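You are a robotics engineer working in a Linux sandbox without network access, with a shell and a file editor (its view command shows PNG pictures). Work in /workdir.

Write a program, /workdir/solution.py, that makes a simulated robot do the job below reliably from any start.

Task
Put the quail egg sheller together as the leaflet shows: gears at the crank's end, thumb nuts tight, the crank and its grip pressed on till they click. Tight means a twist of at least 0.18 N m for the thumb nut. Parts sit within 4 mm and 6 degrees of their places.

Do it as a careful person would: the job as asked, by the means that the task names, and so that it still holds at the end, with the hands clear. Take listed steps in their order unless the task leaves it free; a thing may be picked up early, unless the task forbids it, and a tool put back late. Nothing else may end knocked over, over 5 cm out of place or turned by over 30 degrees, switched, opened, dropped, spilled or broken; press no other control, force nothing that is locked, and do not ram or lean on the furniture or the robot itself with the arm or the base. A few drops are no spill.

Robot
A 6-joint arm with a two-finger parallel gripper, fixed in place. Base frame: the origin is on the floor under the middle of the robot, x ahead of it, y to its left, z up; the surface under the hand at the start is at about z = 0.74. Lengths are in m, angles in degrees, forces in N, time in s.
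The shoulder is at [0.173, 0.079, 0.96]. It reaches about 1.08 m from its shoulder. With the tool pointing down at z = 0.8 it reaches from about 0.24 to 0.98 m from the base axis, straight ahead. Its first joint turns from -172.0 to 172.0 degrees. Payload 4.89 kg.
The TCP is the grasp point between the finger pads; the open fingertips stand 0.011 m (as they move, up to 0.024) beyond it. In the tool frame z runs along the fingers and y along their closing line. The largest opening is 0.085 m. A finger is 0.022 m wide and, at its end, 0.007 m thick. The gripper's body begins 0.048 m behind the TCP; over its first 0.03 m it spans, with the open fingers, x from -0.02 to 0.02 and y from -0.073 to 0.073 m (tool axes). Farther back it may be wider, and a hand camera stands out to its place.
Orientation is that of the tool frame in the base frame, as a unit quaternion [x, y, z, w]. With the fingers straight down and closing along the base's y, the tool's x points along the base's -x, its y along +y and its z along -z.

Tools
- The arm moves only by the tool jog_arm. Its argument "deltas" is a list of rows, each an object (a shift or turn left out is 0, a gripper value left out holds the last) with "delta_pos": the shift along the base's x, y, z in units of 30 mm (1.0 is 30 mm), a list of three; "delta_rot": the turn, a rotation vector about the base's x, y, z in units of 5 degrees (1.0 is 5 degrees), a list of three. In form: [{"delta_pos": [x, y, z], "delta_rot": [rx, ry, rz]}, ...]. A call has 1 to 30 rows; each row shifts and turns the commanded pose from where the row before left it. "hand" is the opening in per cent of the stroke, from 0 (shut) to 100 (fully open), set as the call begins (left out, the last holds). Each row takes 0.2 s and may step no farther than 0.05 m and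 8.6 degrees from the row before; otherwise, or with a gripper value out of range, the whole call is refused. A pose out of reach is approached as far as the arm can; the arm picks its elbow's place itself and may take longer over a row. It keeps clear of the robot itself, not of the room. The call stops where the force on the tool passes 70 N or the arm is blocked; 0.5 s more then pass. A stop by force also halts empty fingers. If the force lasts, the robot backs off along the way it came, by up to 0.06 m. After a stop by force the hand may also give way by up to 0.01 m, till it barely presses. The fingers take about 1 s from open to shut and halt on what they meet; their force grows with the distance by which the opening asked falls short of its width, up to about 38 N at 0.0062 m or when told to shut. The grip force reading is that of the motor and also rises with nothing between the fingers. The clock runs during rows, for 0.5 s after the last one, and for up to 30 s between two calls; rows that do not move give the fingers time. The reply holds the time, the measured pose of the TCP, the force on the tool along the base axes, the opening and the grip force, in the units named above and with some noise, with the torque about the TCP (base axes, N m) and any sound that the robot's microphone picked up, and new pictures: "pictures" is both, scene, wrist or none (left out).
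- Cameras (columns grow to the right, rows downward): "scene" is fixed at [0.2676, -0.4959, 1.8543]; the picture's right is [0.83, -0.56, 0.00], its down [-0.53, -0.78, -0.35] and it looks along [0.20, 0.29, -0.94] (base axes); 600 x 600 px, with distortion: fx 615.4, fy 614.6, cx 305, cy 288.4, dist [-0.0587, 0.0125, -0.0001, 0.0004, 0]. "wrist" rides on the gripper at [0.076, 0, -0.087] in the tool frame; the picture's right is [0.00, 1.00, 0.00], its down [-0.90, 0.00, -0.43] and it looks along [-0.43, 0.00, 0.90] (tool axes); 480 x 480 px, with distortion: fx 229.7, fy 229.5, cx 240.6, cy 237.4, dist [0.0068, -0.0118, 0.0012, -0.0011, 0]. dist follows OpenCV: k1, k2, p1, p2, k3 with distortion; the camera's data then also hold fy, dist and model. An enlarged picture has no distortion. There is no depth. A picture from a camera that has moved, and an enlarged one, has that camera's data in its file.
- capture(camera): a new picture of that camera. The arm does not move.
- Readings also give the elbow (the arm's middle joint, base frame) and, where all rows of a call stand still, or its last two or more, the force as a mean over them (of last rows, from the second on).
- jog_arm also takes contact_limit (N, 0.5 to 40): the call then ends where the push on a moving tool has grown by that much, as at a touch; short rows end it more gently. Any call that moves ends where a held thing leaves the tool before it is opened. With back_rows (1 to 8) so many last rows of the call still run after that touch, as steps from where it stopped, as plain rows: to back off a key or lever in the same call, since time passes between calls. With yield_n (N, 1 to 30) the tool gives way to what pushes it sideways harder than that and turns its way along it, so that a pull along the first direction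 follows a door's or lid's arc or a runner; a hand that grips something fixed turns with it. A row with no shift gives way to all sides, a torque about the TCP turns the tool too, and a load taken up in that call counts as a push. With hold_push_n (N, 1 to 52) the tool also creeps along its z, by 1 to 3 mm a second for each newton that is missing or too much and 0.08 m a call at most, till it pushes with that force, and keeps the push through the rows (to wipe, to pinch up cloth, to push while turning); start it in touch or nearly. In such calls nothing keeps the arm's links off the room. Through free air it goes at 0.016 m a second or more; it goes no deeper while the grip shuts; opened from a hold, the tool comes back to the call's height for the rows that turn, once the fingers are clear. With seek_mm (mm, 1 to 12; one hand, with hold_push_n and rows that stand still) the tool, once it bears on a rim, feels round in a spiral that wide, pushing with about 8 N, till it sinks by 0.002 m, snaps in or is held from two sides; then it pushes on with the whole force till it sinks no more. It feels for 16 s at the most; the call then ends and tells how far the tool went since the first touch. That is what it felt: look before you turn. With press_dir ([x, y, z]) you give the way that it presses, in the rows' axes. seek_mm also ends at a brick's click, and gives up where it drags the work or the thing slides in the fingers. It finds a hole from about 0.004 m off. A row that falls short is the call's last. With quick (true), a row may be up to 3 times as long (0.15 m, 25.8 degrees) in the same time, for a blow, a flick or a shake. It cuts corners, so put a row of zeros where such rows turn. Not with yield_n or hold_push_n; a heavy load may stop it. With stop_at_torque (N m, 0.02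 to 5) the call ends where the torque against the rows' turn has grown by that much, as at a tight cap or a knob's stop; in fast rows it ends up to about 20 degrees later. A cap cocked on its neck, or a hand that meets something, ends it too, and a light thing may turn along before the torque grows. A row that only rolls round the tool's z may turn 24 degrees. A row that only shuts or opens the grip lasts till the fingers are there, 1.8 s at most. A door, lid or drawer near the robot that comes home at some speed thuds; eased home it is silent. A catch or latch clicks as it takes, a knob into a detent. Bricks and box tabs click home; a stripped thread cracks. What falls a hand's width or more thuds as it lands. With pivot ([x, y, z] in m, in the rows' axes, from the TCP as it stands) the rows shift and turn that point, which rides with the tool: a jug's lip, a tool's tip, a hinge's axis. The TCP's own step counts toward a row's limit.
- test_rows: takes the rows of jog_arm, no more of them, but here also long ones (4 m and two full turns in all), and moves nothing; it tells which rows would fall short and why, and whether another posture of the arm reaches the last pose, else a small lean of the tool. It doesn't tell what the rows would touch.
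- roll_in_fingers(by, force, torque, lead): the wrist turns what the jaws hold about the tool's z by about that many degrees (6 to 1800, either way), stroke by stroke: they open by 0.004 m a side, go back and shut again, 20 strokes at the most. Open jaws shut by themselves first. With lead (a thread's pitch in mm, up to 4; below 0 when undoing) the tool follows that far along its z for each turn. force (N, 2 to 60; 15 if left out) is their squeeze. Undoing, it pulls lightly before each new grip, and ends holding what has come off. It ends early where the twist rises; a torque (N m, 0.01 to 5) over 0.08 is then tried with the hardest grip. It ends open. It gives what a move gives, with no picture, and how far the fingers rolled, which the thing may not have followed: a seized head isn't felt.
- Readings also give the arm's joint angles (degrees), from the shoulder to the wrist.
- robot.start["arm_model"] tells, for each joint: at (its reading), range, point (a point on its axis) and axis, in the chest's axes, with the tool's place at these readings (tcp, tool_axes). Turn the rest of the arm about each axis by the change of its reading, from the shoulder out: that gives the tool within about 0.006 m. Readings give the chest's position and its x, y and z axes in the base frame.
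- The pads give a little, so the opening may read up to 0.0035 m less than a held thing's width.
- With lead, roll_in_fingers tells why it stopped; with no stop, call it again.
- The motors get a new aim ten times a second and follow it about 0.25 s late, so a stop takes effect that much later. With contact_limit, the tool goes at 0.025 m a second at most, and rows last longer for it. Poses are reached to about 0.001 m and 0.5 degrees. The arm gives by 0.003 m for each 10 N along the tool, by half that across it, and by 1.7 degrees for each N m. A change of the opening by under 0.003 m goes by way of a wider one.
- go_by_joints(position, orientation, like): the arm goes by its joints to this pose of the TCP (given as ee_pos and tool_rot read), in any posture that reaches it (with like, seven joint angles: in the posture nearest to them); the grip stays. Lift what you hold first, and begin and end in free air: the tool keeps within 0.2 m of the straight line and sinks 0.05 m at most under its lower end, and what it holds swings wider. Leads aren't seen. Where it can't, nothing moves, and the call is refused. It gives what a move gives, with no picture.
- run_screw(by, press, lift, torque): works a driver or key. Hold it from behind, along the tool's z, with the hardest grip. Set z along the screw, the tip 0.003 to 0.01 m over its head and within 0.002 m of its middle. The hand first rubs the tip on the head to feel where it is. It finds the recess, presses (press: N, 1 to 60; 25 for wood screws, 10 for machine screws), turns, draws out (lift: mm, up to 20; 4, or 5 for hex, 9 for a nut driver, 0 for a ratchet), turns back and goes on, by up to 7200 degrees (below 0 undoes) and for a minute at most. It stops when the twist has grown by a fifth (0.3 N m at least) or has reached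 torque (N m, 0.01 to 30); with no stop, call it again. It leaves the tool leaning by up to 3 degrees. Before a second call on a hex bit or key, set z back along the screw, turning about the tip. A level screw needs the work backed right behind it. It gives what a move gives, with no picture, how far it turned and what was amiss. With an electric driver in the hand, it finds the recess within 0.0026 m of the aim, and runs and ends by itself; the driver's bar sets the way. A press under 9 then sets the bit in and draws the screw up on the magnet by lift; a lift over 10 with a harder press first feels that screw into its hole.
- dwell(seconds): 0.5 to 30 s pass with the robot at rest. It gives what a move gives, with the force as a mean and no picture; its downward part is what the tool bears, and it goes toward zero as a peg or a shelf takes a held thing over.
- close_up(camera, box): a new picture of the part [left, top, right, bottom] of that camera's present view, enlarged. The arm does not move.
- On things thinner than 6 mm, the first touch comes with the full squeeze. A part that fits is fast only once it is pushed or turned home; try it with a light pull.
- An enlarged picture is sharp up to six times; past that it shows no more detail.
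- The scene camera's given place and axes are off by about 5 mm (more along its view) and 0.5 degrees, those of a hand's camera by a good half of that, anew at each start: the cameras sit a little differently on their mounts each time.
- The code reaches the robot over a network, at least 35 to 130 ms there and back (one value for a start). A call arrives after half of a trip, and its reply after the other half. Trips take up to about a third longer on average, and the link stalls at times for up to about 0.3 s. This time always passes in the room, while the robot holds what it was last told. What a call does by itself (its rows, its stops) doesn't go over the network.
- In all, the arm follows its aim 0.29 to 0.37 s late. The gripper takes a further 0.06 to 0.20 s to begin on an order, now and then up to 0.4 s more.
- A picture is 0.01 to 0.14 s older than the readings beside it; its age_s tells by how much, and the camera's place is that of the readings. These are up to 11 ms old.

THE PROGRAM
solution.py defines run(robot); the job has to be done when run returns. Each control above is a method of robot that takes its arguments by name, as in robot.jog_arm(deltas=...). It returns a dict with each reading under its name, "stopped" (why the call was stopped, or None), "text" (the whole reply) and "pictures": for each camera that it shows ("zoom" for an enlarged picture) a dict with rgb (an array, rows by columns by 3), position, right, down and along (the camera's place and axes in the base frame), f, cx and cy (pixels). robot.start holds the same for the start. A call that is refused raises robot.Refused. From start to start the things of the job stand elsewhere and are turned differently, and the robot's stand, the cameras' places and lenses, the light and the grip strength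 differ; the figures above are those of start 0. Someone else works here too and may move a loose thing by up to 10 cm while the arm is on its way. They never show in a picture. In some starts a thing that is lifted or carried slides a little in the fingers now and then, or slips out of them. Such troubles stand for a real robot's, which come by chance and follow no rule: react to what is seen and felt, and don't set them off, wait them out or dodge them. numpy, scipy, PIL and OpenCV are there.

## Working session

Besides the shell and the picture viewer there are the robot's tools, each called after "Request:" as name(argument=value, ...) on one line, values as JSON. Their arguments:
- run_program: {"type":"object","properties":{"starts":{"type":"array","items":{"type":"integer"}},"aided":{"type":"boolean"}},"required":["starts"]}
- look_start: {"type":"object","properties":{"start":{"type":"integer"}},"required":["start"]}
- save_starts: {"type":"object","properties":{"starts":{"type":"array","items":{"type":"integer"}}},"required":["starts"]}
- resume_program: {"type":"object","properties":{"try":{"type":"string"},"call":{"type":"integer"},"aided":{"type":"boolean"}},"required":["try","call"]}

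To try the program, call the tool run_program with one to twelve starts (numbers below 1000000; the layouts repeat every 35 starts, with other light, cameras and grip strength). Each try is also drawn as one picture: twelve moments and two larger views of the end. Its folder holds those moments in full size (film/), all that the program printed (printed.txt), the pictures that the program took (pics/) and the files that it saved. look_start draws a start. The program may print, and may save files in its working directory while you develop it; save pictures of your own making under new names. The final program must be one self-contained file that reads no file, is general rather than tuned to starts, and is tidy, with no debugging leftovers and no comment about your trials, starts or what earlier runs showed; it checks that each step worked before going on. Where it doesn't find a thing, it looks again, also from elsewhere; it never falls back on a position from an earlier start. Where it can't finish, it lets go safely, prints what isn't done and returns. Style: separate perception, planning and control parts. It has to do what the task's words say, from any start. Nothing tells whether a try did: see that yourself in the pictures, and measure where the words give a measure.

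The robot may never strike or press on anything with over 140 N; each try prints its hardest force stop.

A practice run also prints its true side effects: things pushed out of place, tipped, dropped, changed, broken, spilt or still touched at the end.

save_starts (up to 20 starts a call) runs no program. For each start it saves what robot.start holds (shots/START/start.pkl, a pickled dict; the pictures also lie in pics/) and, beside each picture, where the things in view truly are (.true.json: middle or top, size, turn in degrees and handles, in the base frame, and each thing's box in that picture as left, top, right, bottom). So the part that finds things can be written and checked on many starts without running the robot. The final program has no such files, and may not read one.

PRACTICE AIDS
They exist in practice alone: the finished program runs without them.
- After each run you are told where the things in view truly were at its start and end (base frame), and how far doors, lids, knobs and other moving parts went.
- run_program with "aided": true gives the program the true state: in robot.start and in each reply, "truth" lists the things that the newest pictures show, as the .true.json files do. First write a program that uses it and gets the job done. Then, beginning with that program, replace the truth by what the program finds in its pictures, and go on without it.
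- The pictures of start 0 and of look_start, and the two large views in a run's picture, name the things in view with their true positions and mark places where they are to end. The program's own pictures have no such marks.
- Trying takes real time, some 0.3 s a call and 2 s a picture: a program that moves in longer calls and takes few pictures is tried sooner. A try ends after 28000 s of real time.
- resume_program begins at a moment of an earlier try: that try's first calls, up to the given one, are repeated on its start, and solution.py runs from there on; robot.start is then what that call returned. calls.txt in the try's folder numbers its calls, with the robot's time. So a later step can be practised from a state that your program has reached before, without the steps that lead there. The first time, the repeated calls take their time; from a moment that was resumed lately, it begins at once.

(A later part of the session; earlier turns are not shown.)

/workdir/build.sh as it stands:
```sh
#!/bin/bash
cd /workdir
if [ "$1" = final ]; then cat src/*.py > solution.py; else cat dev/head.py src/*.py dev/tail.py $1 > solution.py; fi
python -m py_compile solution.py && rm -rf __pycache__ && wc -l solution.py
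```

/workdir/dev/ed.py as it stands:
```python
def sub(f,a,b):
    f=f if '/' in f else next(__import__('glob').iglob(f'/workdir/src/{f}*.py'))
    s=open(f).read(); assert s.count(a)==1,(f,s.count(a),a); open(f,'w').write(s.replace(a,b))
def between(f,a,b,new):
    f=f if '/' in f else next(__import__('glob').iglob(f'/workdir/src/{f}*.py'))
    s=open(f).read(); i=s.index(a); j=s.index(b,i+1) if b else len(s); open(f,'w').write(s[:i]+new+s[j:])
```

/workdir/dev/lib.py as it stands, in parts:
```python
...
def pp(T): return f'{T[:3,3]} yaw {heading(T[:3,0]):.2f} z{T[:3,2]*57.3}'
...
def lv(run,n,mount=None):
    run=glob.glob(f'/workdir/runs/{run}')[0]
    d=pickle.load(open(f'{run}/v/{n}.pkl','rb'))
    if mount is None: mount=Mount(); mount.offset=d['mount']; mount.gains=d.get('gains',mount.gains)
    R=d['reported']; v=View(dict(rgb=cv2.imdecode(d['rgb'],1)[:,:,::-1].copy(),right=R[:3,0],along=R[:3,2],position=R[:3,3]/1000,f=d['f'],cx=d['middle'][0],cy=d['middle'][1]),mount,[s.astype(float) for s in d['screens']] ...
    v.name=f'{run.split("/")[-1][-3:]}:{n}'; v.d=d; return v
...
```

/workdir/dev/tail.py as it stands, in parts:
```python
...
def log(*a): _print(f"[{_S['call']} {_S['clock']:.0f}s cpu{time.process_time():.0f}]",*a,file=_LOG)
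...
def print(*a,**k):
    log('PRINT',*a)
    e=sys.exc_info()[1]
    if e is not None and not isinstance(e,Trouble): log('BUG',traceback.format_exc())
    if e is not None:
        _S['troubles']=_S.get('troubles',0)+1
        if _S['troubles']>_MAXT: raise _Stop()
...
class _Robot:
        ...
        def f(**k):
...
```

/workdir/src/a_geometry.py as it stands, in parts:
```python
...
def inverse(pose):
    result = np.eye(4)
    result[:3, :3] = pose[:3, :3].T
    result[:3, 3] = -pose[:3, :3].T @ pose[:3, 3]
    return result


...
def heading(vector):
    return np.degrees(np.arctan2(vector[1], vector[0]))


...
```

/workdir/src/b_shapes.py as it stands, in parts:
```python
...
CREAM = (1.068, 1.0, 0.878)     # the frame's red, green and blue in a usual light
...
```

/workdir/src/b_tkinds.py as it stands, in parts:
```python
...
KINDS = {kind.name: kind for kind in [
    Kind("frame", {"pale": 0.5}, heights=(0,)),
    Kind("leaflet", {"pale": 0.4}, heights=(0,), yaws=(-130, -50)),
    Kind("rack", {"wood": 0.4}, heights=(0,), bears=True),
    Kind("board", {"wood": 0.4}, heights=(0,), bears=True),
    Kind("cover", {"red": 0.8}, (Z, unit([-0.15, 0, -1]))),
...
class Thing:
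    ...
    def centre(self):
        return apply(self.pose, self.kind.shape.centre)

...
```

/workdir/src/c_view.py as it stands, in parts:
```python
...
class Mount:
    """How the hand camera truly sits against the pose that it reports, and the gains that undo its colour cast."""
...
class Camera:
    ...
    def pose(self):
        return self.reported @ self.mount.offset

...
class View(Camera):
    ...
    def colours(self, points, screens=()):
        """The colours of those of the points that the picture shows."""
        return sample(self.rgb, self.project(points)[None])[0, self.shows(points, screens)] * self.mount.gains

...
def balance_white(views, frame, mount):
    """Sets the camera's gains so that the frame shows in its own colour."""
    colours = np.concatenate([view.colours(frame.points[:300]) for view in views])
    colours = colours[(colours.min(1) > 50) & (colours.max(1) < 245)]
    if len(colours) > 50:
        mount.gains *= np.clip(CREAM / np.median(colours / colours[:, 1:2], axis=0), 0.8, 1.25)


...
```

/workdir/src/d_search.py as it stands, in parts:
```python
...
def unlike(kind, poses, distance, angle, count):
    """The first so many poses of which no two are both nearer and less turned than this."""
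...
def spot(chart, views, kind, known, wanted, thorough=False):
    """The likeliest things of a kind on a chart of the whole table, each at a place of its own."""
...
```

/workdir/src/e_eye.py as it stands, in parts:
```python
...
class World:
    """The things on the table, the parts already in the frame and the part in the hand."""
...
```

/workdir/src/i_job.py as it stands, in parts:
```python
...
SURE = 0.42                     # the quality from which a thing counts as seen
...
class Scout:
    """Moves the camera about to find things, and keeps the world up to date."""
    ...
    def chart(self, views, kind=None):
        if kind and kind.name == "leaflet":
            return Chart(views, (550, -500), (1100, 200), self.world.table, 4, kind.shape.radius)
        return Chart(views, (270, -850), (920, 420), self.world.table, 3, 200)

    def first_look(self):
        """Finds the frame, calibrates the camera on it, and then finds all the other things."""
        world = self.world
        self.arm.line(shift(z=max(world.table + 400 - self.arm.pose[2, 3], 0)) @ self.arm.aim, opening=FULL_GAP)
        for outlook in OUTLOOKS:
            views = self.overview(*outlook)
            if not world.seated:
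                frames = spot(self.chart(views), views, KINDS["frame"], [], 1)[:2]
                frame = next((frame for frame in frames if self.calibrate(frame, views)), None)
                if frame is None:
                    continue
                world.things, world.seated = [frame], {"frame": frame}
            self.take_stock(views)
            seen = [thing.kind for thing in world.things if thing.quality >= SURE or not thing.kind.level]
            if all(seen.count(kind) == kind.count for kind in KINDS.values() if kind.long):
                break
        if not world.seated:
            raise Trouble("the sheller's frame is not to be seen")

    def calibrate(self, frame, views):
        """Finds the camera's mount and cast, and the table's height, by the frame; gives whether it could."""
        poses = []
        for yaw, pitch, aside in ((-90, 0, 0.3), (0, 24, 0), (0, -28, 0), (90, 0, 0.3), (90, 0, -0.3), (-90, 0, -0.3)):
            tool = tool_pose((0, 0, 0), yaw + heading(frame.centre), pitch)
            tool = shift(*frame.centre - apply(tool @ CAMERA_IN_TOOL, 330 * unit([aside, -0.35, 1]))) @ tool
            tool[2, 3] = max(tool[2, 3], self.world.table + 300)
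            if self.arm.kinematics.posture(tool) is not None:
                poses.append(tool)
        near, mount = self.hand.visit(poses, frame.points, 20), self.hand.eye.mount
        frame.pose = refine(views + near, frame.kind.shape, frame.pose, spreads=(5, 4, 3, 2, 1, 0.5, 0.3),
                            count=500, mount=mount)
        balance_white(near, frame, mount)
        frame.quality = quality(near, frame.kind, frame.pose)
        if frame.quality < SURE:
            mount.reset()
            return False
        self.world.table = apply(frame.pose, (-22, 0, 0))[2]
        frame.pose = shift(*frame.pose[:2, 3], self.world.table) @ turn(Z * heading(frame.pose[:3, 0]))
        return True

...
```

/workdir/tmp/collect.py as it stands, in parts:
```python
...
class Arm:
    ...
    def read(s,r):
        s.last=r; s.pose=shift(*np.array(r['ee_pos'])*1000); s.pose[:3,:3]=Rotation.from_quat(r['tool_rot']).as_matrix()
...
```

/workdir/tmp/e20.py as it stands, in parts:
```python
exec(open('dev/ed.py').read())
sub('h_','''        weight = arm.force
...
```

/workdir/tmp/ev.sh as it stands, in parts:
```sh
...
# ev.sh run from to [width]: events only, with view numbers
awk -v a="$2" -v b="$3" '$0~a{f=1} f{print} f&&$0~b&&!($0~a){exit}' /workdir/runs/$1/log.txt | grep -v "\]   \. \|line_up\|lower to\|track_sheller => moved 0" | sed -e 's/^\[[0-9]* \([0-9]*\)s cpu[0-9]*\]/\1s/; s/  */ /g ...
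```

```bash
cd /workdir && awk '/======== first pane/{f=1} /does not go in/{exit} f' runs/023_start209/log.txt | sed 's/  */ /g; s/cpu[0-9]*//' | tail -58 | cut -c1-190
```

```text
[236 469s ] . jog_ 7 [108.8 66. 21.7] {'hand': 100.0} -> [ 759.4 76.8 1004.5] F [0.4 0.6 0.2] T [-0.02, -0.02, 0.01] gap 85.1 j93.2 
[237 469s ] take => view 82
[237 469s ] study => True pane q0.73 c[723. 79.2 790. ] yaw -90.2 up[-0. 0. 57.3]
[237 469s ] to_seat => width 3 gcost 0.0 [723. 79.2 841.1] lean[ 0. -0.] yaw 90 open 21 rise 0 cost 1.9 -> [ 693. -191.7 844.9] lean[ 0. -0.] yaw -91 open 15 rise 0 cost 1.7
[238 476s ] . jog_ 28 [ -36.4 3.3 -121.9] {'hand': 24.71} -> [724.2 79.4 883.2] F [ 0.3 -0.7 -0.2] T [0.01, 0.0, 0.01] gap 21.6 j-94.6 
[239 476s ] take => view 83
[240 478s ] . jog_ 4 [ -0.1 1.2 -18. ] {'contact_limit': 5} -> [724.3 80. 866.2] F [0.7 0.3 0.2] T [0.05, 0.02, -0.02] gap 21.6 j-94.5 
[241 481s ] . jog_ 10 [ -0.4 0.1 -24.3] {'contact_limit': 5} -> [725.4 80.2 841.7] F [-0.5 0.4 -0.1] T [0.01, 0.01, 0.0] gap 21.6 j-94.5 
[242 482s ] . jog_ 3 [-0.7 0.1 -0.2] {'contact_limit': 5} -> [724.4 79.9 841.8] F [ 0.3 0.2 -0.2] T [-0.01, 0.0, 0.01] gap 21.6 j-94.5 
[243 483s ] . jog_ 1 [0. 0. 0.] {'hand': 0.0} -> [724.3 80. 841.7] F [-0.3 0.1 0.2] T [0.01, 0.07, 0.02] gap 2.7 j-94.5 
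[244 485s ] . jog_ 5 [ 0. 0. 22.1] {'contact_limit': 9} -> [724.2 79.8 864. ] F [ 0.8 -0.3 -1.3] T [0.0, 0.01, -0.02] gap 2.7 j-94.5 
[245 492s ] . jog_ 29 [ 19.1 -272.6 125. ] -> [ 744.9 -193. 987.7] F [-0.4 0. -1.1] T [0.01, 0.03, -0.02] gap 2.7 j64.3 
[246 492s ] take => view 84
[247 494s ] . jog_ 6 [-161. -52.3 0.1] -> [ 582.7 -245.8 986.2] F [-0.8 0. -0.3] T [0.0, -0.01, 0.02] gap 2.7 j52.3 
[248 494s ] take => view 85
[248 494s ] track_sheller => moved 0.4 frame q0.53 c[ 649.6 -212.7 800. ] yaw 89.0 up[ 0. -0. 57.3]
[249 497s ] . jog_ 7 [111.1 53.8 -35.6] -> [ 695.4 -193. 952.3] F [-0.9 -0.8 0.5] T [0.01, -0.06, 0.01] gap 2.7 j62.3 
[250 497s ] take => view 86
[250 497s ] look_at_held => pane q0.66 change [-0. 0.1 -0. ] r[-0. -0. 0.1]
[250 497s ] line_up => True seat change [0. 0.1 0. ] r[-0. -0. 0.]
[250 497s ] lower to [ 693.1 -191.1 845.5] ((81.3,), -1.5, 45)
[251 499s ] . jog_ 4 [-0.3 0.2 0. ] {'contact_limit': 6} -> [ 695.3 -193.1 952.3] F [-0. 0. -0.1] T [0.02, 0.01, 0.01] gap 2.7 j62.3 
[252 506s ] . jog_ 30 [ -0.7 0.6 -28.2] {'contact_limit': 2.2} -> [ 694.1 -190.4 926. ] F [-0.2 -0.7 -0.1] T [0.08, -0.02, 0.0] gap 2.7 j62.5 row 30: TOUCH
[253 507s ] . jog_ 4 [ 0. 0. -0.8] -> [ 693.1 -190.6 925.9] F [ 0.3 -0.2 1.8] T [0.15, -0.08, -0.03] gap 2.7 j62.4 
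[254 508s ] . jog_ 2 [ 0.5 -0.8 2.5] -> [ 694. -190.2 927.4] F [ 0.6 0.8 -1.6] T [0.0, 0.02, 0.02] gap 2.7 j62.5 
[255 510s ] . jog_ 30 [ -0.1 -0.5 -41.8] {'contact_limit': 2.2} -> [ 693.7 -191.7 926.1] F [-0.2 -0.2 0.1] T [0.02, -0.02, -0.01] gap 2.7 j62.3 row 6: TOUCH
[256 512s ] . jog_ 4 [ 0. 0. -0.8] -> [ 693.7 -191.7 926.1] F [ 0.2 0.1 -0.1] T [0.06, 0.0, 0.02] gap 2.7 j62.3 
[257 513s ] . jog_ 30 [ -0.1 -0.1 -52. ] {'contact_limit': 2.2} -> [ 693.7 -191.6 926. ] F [-0.2 0.5 0.9] T [0.14, 0.01, 0.03] gap 2.7 j62.4 row 3: TOUCH
[258 514s ] . jog_ 4 [ 0. 0. -0.8] -> [ 692.6 -191.7 926. ] F [0.2 0.1 0.6] T [0.09, -0.04, 0.03] gap 2.7 j62.4 
[259 516s ] . jog_ 2 [0.7 0.7 2.5] -> [ 693.7 -191.6 927.2] F [-0.3 -0.9 -1. ] T [-0.01, 0.03, 0.0] gap 2.7 j62.5 
[260 517s ] . jog_ 30 [ 0.1 0.1 -41.8] {'contact_limit': 2.2} -> [ 694.4 -190.6 926.2] F [-0.8 -0.5 0. ] T [0.06, 0.0, -0.01] gap 2.7 j62.6 row 5: TOUCH
[261 519s ] . jog_ 4 [ 0. 0. -0.8] -> [ 693.5 -190.9 925.7] F [ 0.5 -0.4 1.2] T [0.17, -0.06, -0.04] gap 2.7 j62.5 
[262 520s ] . jog_ 2 [-1.2 -0.8 2.5] -> [ 693.2 -191.8 928.3] F [-0.4 0.3 0.2] T [-0.01, 0.0, 0.05] gap 2.7 j62.6 
[263 522s ] . jog_ 30 [ -0.2 -0. -38.4] {'contact_limit': 2.2} -> [ 693.3 -191.8 926. ] F [0.1 0. 0.2] T [0.07, 0.0, -0.01] gap 2.7 j62.5 row 6: TOUCH
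[264 523s ] . jog_ 4 [ 0. 0. -0.8] -> [ 693.3 -191.9 926.1] F [-0.1 0.4 0.4] T [0.03, 0.03, -0.01] gap 2.7 j62.5 
[265 524s ] . jog_ 30 [ -0.2 -0. -52. ] {'contact_limit': 2.2} -> [ 693.1 -191.7 925.8] F [0.7 1.4 1.3] T [0.11, -0.03, 0.0] gap 2.7 j62.5 row 3: TOUCH
[266 526s ] . jog_ 4 [ 0. 0. -0.8] -> [ 693.2 -191.8 925.9] F [-0.3 0.1 0.6] T [0.07, 0.0, 0.0] gap 2.7 j62.5 
[267 527s ] . jog_ 2 [0.6 1.5 2.5] -> [ 693.6 -189.5 927.4] F [-0.6 0.4 -0.4] T [-0.02, 0.02, 0.0] gap 2.7 j62.2 
[268 529s ] . jog_ 30 [ -0. -0.3 -41.8] {'contact_limit': 2.2} -> [ 693.7 -190.6 925.6] F [ 0.8 -0.7 -0.3] T [0.0, -0.02, -0.02] gap 2.7 j62.5 row 6: TOUCH
[269 531s ] . jog_ 4 [ 0. 0. -0.8] -> [ 693.6 -190.7 925.3] F [-0.4 -0.5 2. ] T [0.13, -0.02, 0.0] gap 2.7 j62.5 
[270 532s ] . jog_ 2 [-1.4 -0.8 2.5] -> [ 691.8 -192. 926.5] F [ 0.1 0. -0.6] T [0.0, 0.0, 0.0] gap 2.7 j62.3 
[271 534s ] . jog_ 30 [ 0.1 0.3 -41.8] {'contact_limit': 2.2} -> [ 693. -191.6 925.3] F [ 0. -0.6 -0.7] T [0.01, 0.0, -0.01] gap 2.7 j62.4 row 5: TOUCH
[272 535s ] . jog_ 4 [ 0. 0. -0.8] -> [ 692.4 -190.6 925.4] F [ 0. -0.4 0. ] T [0.05, -0.04, -0.01] gap 2.7 j62.4 
[273 536s ] . jog_ 30 [ -0.1 -0.2 -55.4] {'contact_limit': 2.2} -> [ 692.6 -190.7 924.9] F [ 0. 0.3 -0.5] T [0.05, 0.01, -0.01] gap 2.7 j62.5 row 4: TOUCH
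[274 538s ] . jog_ 4 [ 0. 0. -0.8] -> [ 692.7 -190.8 924.9] F [-0.1 -0.1 -0.3] T [-0.01, 0.01, 0.03] gap 2.7 j62.5 
[275 539s ] . jog_ 30 [ -0.2 -0.2 -58.8] {'contact_limit': 2.2} -> [ 692.3 -191.8 924.3] F [0.6 0.2 0.6] T [0.13, 0.0, 0.03] gap 2.7 j62.2 row 3: TOUCH
[276 541s ] . jog_ 4 [ 0. 0. -0.8] -> [ 691.4 -191.7 925. ] F [0.6 0.1 2.1] T [0.23, -0.09, 0.0] gap 2.7 j62.4 
[277 542s ] . jog_ 2 [ 2.1 -0.9 2.5] -> [ 692.6 -192.3 925.7] F [ 0.4 -0.9 0.1] T [0.02, 0.0, 0.0] gap 2.7 j62.5 
[278 544s ] . jog_ 30 [ 0.5 0.1 -52. ] {'contact_limit': 2.2} -> [ 694.1 -192.1 925.4] F [-0.3 -0.3 -0.6] T [0.08, -0.02, 0.01] gap 2.7 j62.6 row 5: TOUCH
[279 545s ] . jog_ 4 [ 0. 0. -0.8] -> [ 694. -192.3 925.2] F [ 0.1 -0.7 1.8] T [0.15, 0.01, -0.06] gap 2.7 j62.5 
[280 546s ] . jog_ 2 [-1.1 -0.7 2.5] -> [ 693. -193.1 927. ] F [ 0.1 -0.2 -0.6] T [0.02, 0.01, 0.01] gap 2.7 j62.4 
[281 549s ] . jog_ 30 [ 0. 0.1 -41.8] {'contact_limit': 2.2} -> [ 693.4 -192.8 924.4] F [0.5 0.2 0.6] T [0.08, -0.03, 0.03] gap 2.7 j62.3 row 8: TOUCH
[282 550s ] . jog_ 4 [ 0. 0. -0.8] -> [ 693.4 -192.8 924.4] F [-0.1 0.5 0.2] T [0.04, -0.02, 0.05] gap 2.7 j62.3 
[283 551s ] . jog_ 30 [ -0.1 0. -62.2] {'contact_limit': 2.2} -> [ 693.3 -192.9 924. ] F [-0.2 0.2 -0.4] T [0.04, -0.03, 0.0] gap 2.7 j62.1 row 3: TOUCH
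[284 553s ] . jog_ 4 [ 0. 0. -0.8] -> [ 692.3 -192.2 924.3] F [ 0.6 -0.3 1.9] T [0.22, -0.04, -0.04] gap 3.0 j62.2 
[285 554s ] . jog_ 2 [-0.1 0. 2.5] -> [ 692.5 -193.1 926.1] F [0.1 1.3 0. ] T [0.0, -0.02, -0.03] gap 2.7 j62.2 
[286 556s ] . jog_ 30 [ 0.2 0.1 -52. ] {'contact_limit': 2.2} -> [ 693.7 -192.7 924.3] F [-0.2 -0.6 0.3] T [0.11, 0.0, 0.0] gap 2.7 j62.3 row 6: TOUCH
[286 556s ] lower => False pane calls 36 off [ 0.6 -1.6 78.8]
```

```bash
cd /workdir && python - <<'E'
exec(open('dev/ed.py').read())
sub('i_','''                frames = spot(self.chart(views), views, KINDS["frame"], [], 1)[:2]
                frame = next((frame for frame in frames if self.calibrate(frame, views)), None)
''','''                frame = next((frame for frame in self.frames(views) if self.calibrate(frame, views)), None)
''')
sub('i_','''    def calibrate(self, frame, views):''','''    def frames(self, views):
        """The two likeliest poses of the frame, looked for as it shows in a usual, a warm and a cold light."""
        found, mount = [], self.hand.eye.mount
        for warmth in (0, 0.12, -0.1):
            mount.gains = np.float32([1 - warmth, 1, 1 + warmth])
            found += spot(self.chart(views), views, KINDS["frame"], [], 1)
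            if any(frame.quality >= SURE for frame in found):
                break
        return sorted(found, key=lambda frame: -frame.quality)[:2]

    def calibrate(self, frame, views):''')
sub('c_','''        mount.gains *= np.clip(CREAM / np.median(colours / colours[:, 1:2], axis=0), 0.8, 1.25)
''','''        mount.gains *= CREAM / np.median(colours / colours[:, 1:2], axis=0)
        mount.gains = mount.gains.clip(0.78, 1.28)
''')
E
cat > tmp/t32.py <<'E'
import os; os.environ['OPENBLAS_NUM_THREADS']='1'
exec(open('dev/lib.py').read()); cv2.setNumThreads(1)
import re,types
L=[('023_start203',(1.05,1,.95)),('023_start203',(1.1,1,.9)),('019_start141',(1.06,1,.92)),('023_start210',(.92,1,1.08))]+[(f'023_start{s}',(1,1,1)) for s in (*range(200,211),234)]
for run,g in L[int(sys.argv[1])::2]:
    m=Mount(); O=[lv(run,i,m) for i in range(2,9)]; w=World(); n=0
    for l in open(f'runs/{run}/log.txt'):
        if 'take => view' in l: n=int(l.split()[-1])
        if 'calibrate => True' in l: break
    V=[lv(run,i,m) for i in range(9,n+1)]
    for v in O+V: v.rgb=np.clip(v.rgb*np.array(g),0,255).astype(np.uint8)
    K=types.SimpleNamespace(posture=lambda t:0)
    sc=Scout(types.SimpleNamespace(arm=types.SimpleNamespace(kinematics=K),world=w,eye=types.SimpleNamespace(mount=m),visit=lambda *a:V)); t=time.time()
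    F=sc.frames(O); print(run,g,[(round(float(f.quality),2),f.centre.round(),round(heading(f.pose[:3,0]))) for f in F],m.gains,round(time.time()-t),end=' ')
    print(sc.calibrate(F[0],O),round(F[0].quality,2),m.gains,m.gains.dtype,flush=True)
E
python tmp/t32.py 0 > tmp/a.txt & python tmp/t32.py 1 > tmp/b.txt; wait; cat tmp/a.txt tmp/b.txt
```

```text
023_start203 (1.05, 1, 0.95) [(0.49, array([ 632., -110.,  795.]), -89), (0.41, array([ 633., -154.,  795.]), 91)] [0.88 1.   1.12] 11 True 0.64 [0.85 1.   1.16] float32
019_start141 (1.06, 1, 0.92) [(0.47, array([ 628., -135.,  795.]), -94), (0.26, array([ 626., -159.,  795.]), 86)] [0.88 1.   1.12] 11 True 0.6 [0.88 1.   1.22] float32
023_start200 (1, 1, 1) [(0.51, array([ 610., -184.,  795.]), 15), (0.39, array([ 652., -173.,  795.]), -165)] [1. 1. 1.] 5 True 0.59 [0.94 1.   1.  ] float32
023_start202 (1, 1, 1) [(0.51, array([ 627., -164.,  795.]), 175), (0.42, array([ 584., -161.,  795.]), -5)] [1. 1. 1.] 5 True 0.61 [0.97 1.   1.02] float32
023_start204 (1, 1, 1) [(0.54, array([ 534., -177.,  795.]), 16), (0.41, array([ 576., -165.,  795.]), -164)] [1. 1. 1.] 5 True 0.58 [1.01 1.   0.98] float32
023_start206 (1, 1, 1) [(0.56, array([ 501., -112.,  795.]), -179), (0.44, array([ 457., -113.,  795.]), 1)] [1. 1. 1.] 6 True 0.61 [0.98 1.   1.  ] float32
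023_start208 (1, 1, 1) [(0.48, array([ 623., -164.,  795.]), -91), (0.39, array([ 622., -206.,  795.]), 89)] [1. 1. 1.] 5 True 0.61 [1.   1.   1.01] float32
023_start210 (1, 1, 1) [(0.44, array([ 552., -174.,  795.]), -137), (0.35, array([ 520., -204.,  795.]), 43)] [1. 1. 1.] 5 True 0.53 [1.1  1.   0.95] float32
023_start203 (1.1, 1, 0.9) [(0.49, array([ 632., -110.,  795.]), -89), (0.41, array([ 633., -154.,  795.]), 91)] [0.88 1.   1.12] 11 True 0.64 [0.82 1.   1.22] float32
023_start210 (0.92, 1, 1.08) [(0.44, array([ 552., -174.,  795.]), -137), (0.35, array([ 520., -204.,  795.]), 43)] [1.1 1.  0.9] 17 True 0.53 [1.2  1.   0.89] float32
023_start201 (1, 1, 1) [(0.41, array([474., -34., 795.]), -26), (0.41, array([474., -34., 795.]), -26)] [1.1 1.  0.9] 16 True 0.6 [0.99 1.   1.  ] float32
023_start203 (1, 1, 1) [(0.49, array([ 632., -110.,  795.]), -89), (0.41, array([ 633., -154.,  795.]), 91)] [1. 1. 1.] 6 True 0.64 [0.89 1.   1.1 ] float32
023_start205 (1, 1, 1) [(0.47, array([ 688., -228.,  795.]), -90), (0.32, array([ 689., -252.,  795.]), 90)] [1. 1. 1.] 5 True 0.59 [1.06 1.   0.97] float32
023_start207 (1, 1, 1) [(0.5, array([545., -99., 795.]), 169), (0.41, array([502., -90., 795.]), -11)] [1. 1. 1.] 5 True 0.63 [0.96 1.   1.03] float32
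023_start209 (1, 1, 1) [(0.42, array([ 652., -209.,  795.]), 89), (0.42, array([ 652., -209.,  795.]), 89)] [1.1 1.  0.9] 15 True 0.55 [1.09 1.   0.95] float32
023_start234 (1, 1, 1) [(0.47, array([515., -38., 795.]), -177), (0.32, array([469., -40., 795.]), 4)] [1. 1. 1.] 5 True 0.6 [1.03 1.   0.96] float32
```

```bash
cd /workdir && python - <<'E'
exec(open('dev/ed.py').read())
between('i_','    def frames(self, views):','    def calibrate(','''    def frames(self, views):
        """The two likeliest frames, looked for as they show in a usual, a warm and a cold light."""
        kind, found = KINDS["frame"], []
        for warmth in (0, 0.12, -0.1):
            self.hand.eye.mount.gains = np.float32([1 - warmth, 1, 1 + warmth])
            found += spot(self.chart(views), views, kind, [], 1)
            if any(frame.quality >= SURE for frame in found):
                break
        found.sort(key=lambda frame: -frame.quality)
        return [Thing(kind, pose) for pose in unlike(kind, [frame.pose for frame in found], 18, 30, 2)]

''')
E
cat > tmp/t33.py <<'E'
import os; os.environ['OPENBLAS_NUM_THREADS']='1'
exec(open('dev/lib.py').read()); cv2.setNumThreads(1)
import re,types
L={f.split('start')[1].split('/')[0]:f.split('/')[1] for f in sorted(glob.glob('runs/0[12]*/v/20.pkl')) if f[5:8]>='014'}
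for run in list(L.values())[int(sys.argv[1])::2]:
    m=Mount(); O=[lv(run,i,m) for i in range(2,9)]; w=World()
    sc=Scout(types.SimpleNamespace(arm=None,world=w))
    F=spot(sc.chart(O),O,KINDS['frame'],[],1); print(f'{F[0].quality-F[1].quality:.3f} {F[0].quality:.2f}',run,pp(inverse(F[0].pose)@F[1].pose)[:40],flush=True)
E
python tmp/t33.py 0 > tmp/a.txt & python tmp/t33.py 1 > tmp/b.txt; wait; cat tmp/a.txt tmp/b.txt | sort | head -14; cat tmp/a.txt tmp/b.txt | wc -l
```

```text
0.058 0.47 016_start10 [-0.22  0.07 -0.02] yaw -179.20 z[ 0.   
0.073 0.44 016_start11 [ 0.47  0.07 -0.  ] yaw 179.90 z[ 0.  -0
0.080 0.49 023_start203 [ 0.01  0.4  -0.01] yaw 179.74 z[ 0.  -0
0.082 0.48 019_start168 [ 0.09  0.43 -0.02] yaw -179.93 z[ 0.   
0.084 0.46 017_start32 [ 0.12 -0.12 -0.  ] yaw -179.90 z[-0.  -
0.086 0.48 019_start140 [ 0.36  0.02 -0.03] yaw -179.93 z[-0.   
0.087 0.48 021_start178 [ 0.12  0.   -0.01] yaw -179.98 z[ 0.  -
0.088 0.46 017_start24 [0.58 0.21 0.03] yaw 179.66 z[-0.  -0.  
0.090 0.42 023_start209 [ 1.   -0.42 -0.03] yaw 179.56 z[ 0.  -0
0.090 0.44 023_start210 [-0.16  0.15 -0.01] yaw 179.90 z[-0.   0
0.090 0.51 016_start4 [ 0.26  0.03 -0.02] yaw 179.99 z[-0.  -0
0.091 0.50 021_start175 [ 0.23  0.25 -0.01] yaw 179.95 z[-0.   0
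0.091 0.53 014_start27 [ 0.04  0.2  -0.02] yaw -179.91 z[-0.   
0.094 0.50 017_start28 [-0.66  0.2  -0.01] yaw 179.76 z[ 0.   0
79
```

```bash
cd /workdir && ./build.sh && (timeout 280 python dev/mock.py 4 0.1 > /tmp/m2.txt 2>&1; grep "BUG\|PRINT" /tmp/mock/log.txt | head -30; tail -3 /tmp/m2.txt); python tmp/t32.py 1 | cut -c1-200 | head -4; awk 'length>120' src/*.py; cat src/a_geometry.py | head -70; python -m pyflakes --version 2>&1 | head -1
```

```text
2359 solution.py
[123 164s cpu5] PRINT first roller: it has slipped out of the fingers
[175 234s cpu11] PRINT second roller: it does not sit in its place
[533 726s cpu35] PRINT stopper: it has slipped out of the fingers
[593 791s cpu40] PRINT The sheller is put together.
023_start203 (1.1, 1, 0.9) [(0.0, array([ 632., -110.,  795.]), -89), (0.0, array([ 633., -154.,  795.]), 91)] [0.88 1.   1.12] 12 True 0.64 [0.82 1.   1.22] float32
023_start210 (0.92, 1, 1.08) [(0.0, array([ 552., -174.,  795.]), -137), (0.0, array([ 520., -204.,  795.]), 43)] [1.1 1.  0.9] 18 True 0.53 [1.2  1.   0.89] float32
023_start201 (1, 1, 1) [(0.0, array([474., -34., 795.]), -26), (0.0, array([512., -53., 795.]), 154)] [1.1 1.  0.9] 19 True 0.6 [0.99 1.   1.  ] float32
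023_start203 (1, 1, 1) [(0.0, array([ 632., -110.,  795.]), -89), (0.0, array([ 633., -154.,  795.]), 91)] [1. 1. 1.] 8 True 0.64 [0.89 1.   1.1 ] float32
"""Puts the quail egg sheller together in the order of its leaflet.

Lengths are in mm and angles in degrees.  A pose is a 4 x 4 matrix, in the robot's base frame
unless its name says otherwise.  The parts of the program, in order: geometry, the shapes of the
things, perception, planning, control, and the job itself.
"""
import contextlib
import functools
import itertools
from dataclasses import dataclass

import cv2
import numpy as np
from scipy import ndimage
from scipy.spatial import cKDTree
from scipy.spatial.transform import Rotation

# ==================================================================================================
# Geometry
# ==================================================================================================

X, Y, Z = np.eye(3)


def shift(x=0.0, y=0.0, z=0.0):
    pose = np.eye(4)
    pose[:3, 3] = x, y, z
    return pose


def turn(vector, about=(0.0, 0.0, 0.0)):
    """The turn by a rotation vector about a point."""
    pose = np.eye(4)
    pose[:3, :3] = cv2.Rodrigues(np.radians(np.asarray(vector, float)))[0]
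    pose[:3, 3] = about - pose[:3, :3] @ about
    return pose


def from_axes(x, z, origin):
    """The pose with this z axis whose x axis comes nearest to the given one."""
    z = unit(z)
    y = unit(np.cross(z, x))
    pose = np.eye(4)
    pose[:3] = np.column_stack([np.cross(y, z), y, z, origin])
    return pose


def inverse(pose):
    result = np.eye(4)
    result[:3, :3] = pose[:3, :3].T
    result[:3, 3] = -pose[:3, :3].T @ pose[:3, 3]
    return result


def apply(pose, points):
    return np.asarray(points, float) @ pose[:3, :3].T + pose[:3, 3]


def length(vectors):
    return np.linalg.norm(vectors, axis=-1)


def unit(vectors):
    vectors = np.asarray(vectors, float)
    return vectors / np.maximum(length(vectors), 1e-12)[..., None]


def rotation_vector(pose):
    return Rotation.from_matrix(pose[:3, :3]).as_rotvec(degrees=True)
python3.13: No module named pyflakes
```

```bash
cd /workdir && ./build.sh final && cp solution.py old/final_024.py && sed -n 70,199p src/a_geometry.py && cat src/b_shapes.py && python - <<'E'
import ast,re
s=open('/workdir/solution.py').read(); t=ast.parse(s)
names=[n.name for n in ast.walk(t) if isinstance(n,(ast.FunctionDef,ast.ClassDef))]+[x.id for n in t.body if isinstance(n,ast.Assign) for tg in n.targets for x in ast.walk(tg) if isinstance(x,ast.Name)]
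print('unused:',[n for n in names if len(re.findall(r'\b'+n+r'\b',s))<2])
print(re.findall(r'.*(?:truth|open\(|pickle|TODO|debug|trial).*',s))
E
```

```text
2272 solution.py


def turned(pose, other):
    """The angle of the turn from one pose to another."""
    return np.degrees(np.arccos(np.clip(((pose[:3, :3] * other[:3, :3]).sum() - 1) / 2, -1.0, 1.0)))


def angle_between(a, b):
    return np.degrees(np.arccos(np.clip(unit(a) @ unit(b), -1.0, 1.0)))


def swing(a, b, about=(0.0, 0.0, 0.0)):
    """The least turn about a point that takes direction a to direction b."""
    axis = np.cross(a, b)
    if length(axis) < 1e-9:
        axis = max(np.cross(a, X), np.cross(a, Y), key=length)
    return turn(unit(axis) * angle_between(a, b), about)


def heading(vector):
    return np.degrees(np.arctan2(vector[1], vector[0]))


def towards(angle):
    return np.array([np.cos(np.radians(angle)), np.sin(np.radians(angle)), 0.0])


def wrapped(angle):
    return (angle + 180.0) % 360.0 - 180.0


def blend(start, end, share):
    """The pose that lies the given share of the way from one pose to another."""
    pose = turn(rotation_vector(end @ inverse(start)) * share) @ start
    pose[:3, 3] = start[:3, 3] + (end[:3, 3] - start[:3, 3]) * share
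    return pose


def thinned(items, count):
    """At most so many of the items, evenly picked."""
    return items[np.linspace(0, len(items) - 1, min(int(count), len(items))).round().astype(int)]


def cross2(a, b):
    return a[..., 0] * b[..., 1] - a[..., 1] * b[..., 0]


def skin(rings):
    """Triangles over a stack of closed anticlockwise rings, facing out where the stack rises."""
    rings = np.asarray(rings, float)
    a, d = rings[:-1], rings[1:]
    b, c = np.roll(a, -1, axis=1), np.roll(d, -1, axis=1)
    return np.concatenate([np.stack([a, b, c], 2), np.stack([a, c, d], 2)]).reshape(-1, 3, 3)


def lathe(profile, at=(0.0, 0.0), sides=32):
    """A body of revolution about z from its (radius, height) profile."""
    angles = np.linspace(0, 2 * np.pi, sides, endpoint=False)
    circle = np.column_stack([np.cos(angles), np.sin(angles), 0 * angles])
    circle *= 1 + (np.pi / sides) ** 2 / 4
    return skin([circle * radius + (*at, height) for radius, height in profile])


def prism(outline, low, high):
    """An anticlockwise outline in x and y, drawn out along z."""
    outline = np.asarray(outline, float)
    left, ears = list(range(len(outline))), []
    while len(left) > 2:
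        a, b, c = outline[left[:3]]
        rest = outline[left[3:]]
        covered = np.all([cross2(q - p, rest - p) >= 0 for p, q in ((a, b), (b, c), (c, a))], 0)
        if cross2(b - a, c - b) >= 0 and not covered.any():
            ears.append(left[:3])
            del left[1]
        else:
            left = left[1:] + left[:1]
    bottom, top = (np.column_stack([outline, np.full(len(outline), z)]) for z in (low, high))
    return np.concatenate([skin([bottom, top]), top[ears], bottom[ears][:, ::-1]])


def rectangle(x0, x1, y0, y1, radius=0.0):
    """An anticlockwise outline, with rounded corners if a radius is given."""
    centres = [(x1 - radius, y1 - radius), (x0 + radius, y1 - radius),
               (x0 + radius, y0 + radius), (x1 - radius, y0 + radius)]
    steps = np.linspace(0, 90, 6) if radius else [0]
    return np.array([centre + radius * towards(90 * k + step)[:2]
                     for k, centre in enumerate(centres) for step in steps])


def block(x0, x1, y0, y1, z0, z1, radius=0.0):
    return prism(rectangle(x0, x1, y0, y1, radius), z0, z1)


def along_x(triangles):
    """Lays a body made along z along x, with its x and y becoming y and z."""
    return triangles[..., [2, 0, 1]]


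class Shape:
    """A triangle mesh, with the edges that can show in a picture and points all over its skin."""

    def __init__(self, *bodies, crease=32.0):
        triangles = np.concatenate(bodies)
        normals = np.cross(triangles[:, 1] - triangles[:, 0], triangles[:, 2] - triangles[:, 0])
        real = length(normals) > 1e-6
        self.triangles, areas, normals = triangles[real], length(normals[real]) / 2, unit(normals[real])
        self.corners, index = np.unique(self.triangles.reshape(-1, 3).round(4), axis=0,
                                        return_inverse=True)
        faces = {}
        for face, (a, b, c) in enumerate(index.reshape(-1, 3)):
            for edge in ((a, b), (b, c), (c, a)):
                faces.setdefault((min(edge), max(edge)), []).append(face)
        sides = normals[[(beside[0], beside[-1]) for beside in faces.values()]]
        bend = np.degrees(np.arccos(np.clip((sides[:, 0] * sides[:, 1]).sum(1), -1, 1)))
        bend[[len(beside) == 1 for beside in faces.values()]] = 180.0
        self.edges = self.corners[list(faces)][bend > 1]
        self.edge_sides = sides[bend > 1]
        self.sharp = bend[bend > 1] > crease
        self.open = bend[bend > 1] == 180.0
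        self.centre = (self.corners.min(0) + self.corners.max(0)) / 2
        self.radius = length(self.corners - self.centre).max()
        self.points = self._spread(areas)

    def _spread(self, areas, spacing=3.0):
        random = np.random.default_rng(0)
        count = int(4 * areas.sum() / spacing ** 2)
        chosen = self.triangles[random.choice(len(areas), count, p=areas / areas.sum())]
        points = (random.dirichlet(np.ones(3), count)[..., None] * chosen).sum(1)
        points = np.concatenate([self.corners, points])
        return random.permutation(points[np.unique(points // spacing, axis=0, return_index=True)[1]])


# ==================================================================================================
# The shapes of the things.  Each has z up as it sits in the sheller, and x towards the gears.
# ==================================================================================================

WALL_INSIDE, WALL_OUTSIDE, WALL_TOP, FLOOR = 84.2, 96.1, 95.0, 13.7
ROLLER_Y, ROLLER_Z, SPIRAL_Y, SPIRAL_Z, PANE_Y = 12.0, 48.0, 26.0, 74.1, 43.2
STUD, BUSH, RING, MOUTH = (90.5, 40.0), (106.0, -31.8), (-133.3, 0.0), (22.0, -6.0)
STUD_TOP, COVER_TOP, CRANK_ARM = 115.0, 100.0, 36.0
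ROUGH_TABLE = 740.0
BOARD, SOCKET, CLIPS = 10.0, (98.0, 0.0), (-56.0, 64.0)


def frame_shape():
    def slot(y, axle, top):
        side = [(5.3, top), (3.4, top - 4), (3.4, axle - 3)]
        return [(y + dy, z) for dy, z in side] + [(y - dy, z) for dy, z in side[::-1]]

    def wall(middle):
        return [(-50, FLOOR), (50, FLOOR), (50, WALL_TOP), *slot(SPIRAL_Y, SPIRAL_Z, WALL_TOP),
                *middle, (-50, WALL_TOP)]

    def roller_slots(top):
        return slot(ROLLER_Y, ROLLER_Z, top) + slot(-ROLLER_Y, ROLLER_Z, top)

    outlet = [(18.8, WALL_TOP), (18.8, 59), *roller_slots(59), (-31.1, 59), (-31.1, WALL_TOP)]
    bodies = [block(-166.7, 122.9, -61.7, 61.7, 5, FLOOR),
              along_x(prism(wall(roller_slots(WALL_TOP)), WALL_INSIDE, WALL_OUTSIDE)),
              along_x(prism(wall(outlet), -WALL_OUTSIDE, -WALL_INSIDE)),
              lathe([(28.9, FLOOR), (28.9, 20.3), (24.4, 20.3), (24.4, FLOOR)], RING),
              lathe([(8.8, FLOOR), (8.8, 30.1), (6.5, 30.1), (4.4, 27)], BUSH, 20)]
    for side in (1, -1):
        bodies.append(lathe([(3, WALL_TOP), (3, STUD_TOP - 1), (2, STUD_TOP), (0, STUD_TOP)],
                            side * np.array(STUD), 14))
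        bodies.append(block(-70.2, 70.2, *sorted([side * 30.1, side * 33.9]), FLOOR, 18))
        for rib in (1, -1):
            a, b = sorted([side * PANE_Y + rib * 1.95, side * PANE_Y + rib * 6.8])
            outline = [(a, FLOOR), (b, FLOOR), (b, 91.4), (b - 1.5, 94.9), (a + 1.5, 94.9), (a, 91.4)]
            bodies += [along_x(prism(outline, 78.2, WALL_INSIDE)),
                       along_x(prism(outline, -WALL_INSIDE, -78.2))]
    return Shape(*bodies)


def roller_shape(radius, gear):
    body = [(3, 81.6), (radius - 1.8, 81.6), (radius, 79.8)]
    profile = [(0, -100), (3, -100), *[(r, -x) for r, x in body], *body[::-1],
               (3, 98.3), (gear, 98.3), (gear, 105.3), (3, 105.3), (3, 108), (0, 108)]
    return Shape(along_x(lathe(profile, sides=24)))


def pan_shape():
    rings = [np.column_stack([rectangle(-82 + inset, 82 - inset, -29 + inset, 29 - inset, 6.5 - inset),
                              np.full(24, z)]) for inset, z in ((0, 1), (0, 15), (1.1, 17.6), (1.8, 2))]
    return Shape(skin(rings), block(-80.2, 80.2, -27.2, 27.2, 0, 2, 4.7))


def cover_shape():
    holes = [(20, MOUTH), (3.6, STUD), (3.6, -np.array(STUD)), (7.55, BUSH)]
    return Shape(block(-102, 122, -52, 52, 0, 5, 6.5), block(-51.5, -12.5, -3.7, 11.7, 5, 24.5, 2.5),
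                 *[lathe([(radius, 5), (radius, 4.99)], at) for radius, at in holes])


def crank_shape():
    hub = [(0, 1.8), (4.2, 1.8), (5.85, 0), (10.8, 0), (10.8, 16), (5.85, 16), (4.2, 14.2), (0, 14.2)]
    return Shape(lathe(hub), block(8.5, 43.8, -5.6, 5.6, 0.3, 8.5, 2),
                 lathe([(3, 8.5), (3, 24), (2, 25), (0, 25)], (CRANK_ARM, 0), 16))


def rack_shape():
    bodies = [block(-115, 124, -168, 142, 0, BOARD), block(-115, 124, 136, 142, BOARD, 31)]
    for x in (-93, 87):
        notches = [(y + dy, z) for y in (-29, -83, -133) for dy, z in ((4, 37), (4, 28), (-4, 28), (-4, 37))]
        bodies.append(along_x(prism([(-155, BOARD), (-11, BOARD), (-11, 37), *notches, (-155, 37)], x, x + 6)))
    for x, y, side in itertools.product(CLIPS, (87, 119), (-8, 2)):
        bodies.append(block(x - 8, x + 8, y + side, y + side + 6, BOARD, 24))
    return Shape(*bodies)


def board_shape():
    return Shape(block(-127, 127, -153, 150, 0, BOARD), block(-127, 127, 144, 150, BOARD, 31),
                 lathe([(12, BOARD), (12, 30), (4.5, 30)], SOCKET, 20))


def leaflet_shape():
    panels = [block(x, x + 100, y, y + 87, 1, 1.01)
              for x, y in itertools.product(range(-200, 200, 100), range(13, 270, 87))]
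    return Shape(*[apply(turn(X * 60), body) for body in (block(-212, 212, 0, 305, 0, 1), *panels)])


SHAPES = {
    "leaflet": leaflet_shape(),
    "rack": rack_shape(),
    "board": board_shape(),
    "frame": frame_shape(),
    "catcher": Shape(lathe([(0, 0), (22, 0), (23.4, 2), (23.4, 8.2), (27.5, 38.2), (24.1, 38.2),
                            (20.6, 4), (0, 4)], sides=40)),
    "pan": pan_shape(),
    "roller": roller_shape(11, 11.6),
    "spiral": roller_shape(9, 17.2),
    "pane": Shape(block(-82.9, 82.9, -1.4, 1.4, 0.2, 80)),
    "cover": cover_shape(),
    "nut": Shape(lathe([(0, 1), (3, 1), (4.1, 0), (7.75, 0), (7.75, 5.1), (13.7, 5.1), (13.7, 17),
                        (4.1, 17), (3, 16), (0, 16)])),
    "shaft": Shape(lathe([(0, 0), (3, 0), (4, 1), (4, 20), (7.05, 24.4), (7.05, 41.4), (4, 46.4),
                          (4, 72), (7.05, 75.9), (7.05, 108), (4, 108), (4, 119), (3, 120), (0, 120)],
                         sides=24)),
    "hopper": Shape(lathe([(16.2, 0), (18, 0), (19.4, 2), (19.4, 7.3), (27, 7.3), (27, 41.8),
                           (23.4, 41.8), (23.4, 20), (16.2, 7.3), (16.2, 0)], sides=40)),
    "crank": crank_shape(),
    "stopper": Shape(lathe([(0, 0), (20, 0), (22.5, 3), (22.5, 7.5), (26.85, 7.5), (26.85, 10),
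                            (7.85, 10), (7.85, 24.5), (5.6, 26.3), (0, 26.3)], sides=40)),
    "grip": Shape(lathe([(0, 1.5), (3.1, 1.5), (4.5, 0), (8.95, 0), (8.95, 24), (5.6, 27), (0, 27)])),
}

CREAM = (1.068, 1.0, 0.878)     # the frame's red, green and blue in a usual light
# Each colour as its ranges of log(red / green), log(blue / green) and brightness.
COLOURS = {
    "red": ((0.5, 9), (-0.36, 0.3), (0.15, 9)),
    "pink": ((0.24, 9), (-0.2, 0.3), (0.15, 9)),
    "orange": ((0.28, 0.75), (-9, -0.42), (0.15, 9)),
    "wood": ((0.07, 0.38), (-0.6, -0.13), (0.2, 9)),
    "blue": ((-9, -0.22), (0.1, 9), (0.1, 9)),
    "teal": ((-0.36, -0.05), (-0.15, 0.12), (0.15, 9)),
    "dark": ((-0.17, 0.17), (-0.2, 0.22), (-9, 0.42)),
    "pale": ((-0.1, 0.17), (-0.24, 0.16), (0.3, 9)),
    "grey": ((-0.17, 0.2), (-0.25, 0.24), (-9, 9)),
    "ground": ((-0.14, 0.36), (-0.56, 0.2), (-9, 9)),
}

FULL_GAP = 85.0
CAMERA_IN_TOOL = from_axes(Y, [-0.4304, 0, 0.9026], [76.3, 0, -87.0])


def fingertip(gap):
    """How far the fingertips stand beyond the tool point at an opening."""
    return np.sqrt(57.15 ** 2 - (gap / 2 - 5.5) ** 2) - 32.8


def hand_pieces(gap):
    """The hand's +y half as convex pieces: an outline in the tool's y and z, and a span in its x."""
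    y, z = gap / 2, fingertip(gap)
    knuckle_y, knuckle_z = 64 + 0.08 * gap, -66 - 0.28 * gap
    return [
        (rectangle(y, y + 7, z - 38, z), -11, 11),
        (rectangle(y + 7, y + 13.5, z - 38, z - 5), -8, 8),
        ([(y + 1.5, z - 57), (y + 32, z - 57), (y + 32, z - 46), (y + 14, z - 37), (y + 1.5, z - 37)],
         -15, 15),
        ([(6, -77), (20, -80), (y + 14, z - 48), (y + 2, z - 43)], -19.5, 19.5),
        ([(knuckle_y - 16, knuckle_z - 8), (knuckle_y + 2, knuckle_z - 4), (y + 33, z - 48),
          (y + 18, z - 52)], -14, 14),
        ([(0, -100), (44, -100), (44, -78), (21, -48), (0, -48)], -16, 16),
        (rectangle(0, 39, -200, -83), -39, 39),
        (rectangle(0, 18, -125, -80), -53, 0),
        (rectangle(0, 14, -125, -79), 0, 99),
    ]


def hand_triangles(gap):
    """The fingers and the palm, which stand in the hand camera's view."""
    half = np.concatenate([along_x(prism(*piece)) for piece in hand_pieces(gap)[:6]])
    return np.concatenate([half, half * (-1, -1, 1)])
unused: ['run', '__post_init__']
[]
```

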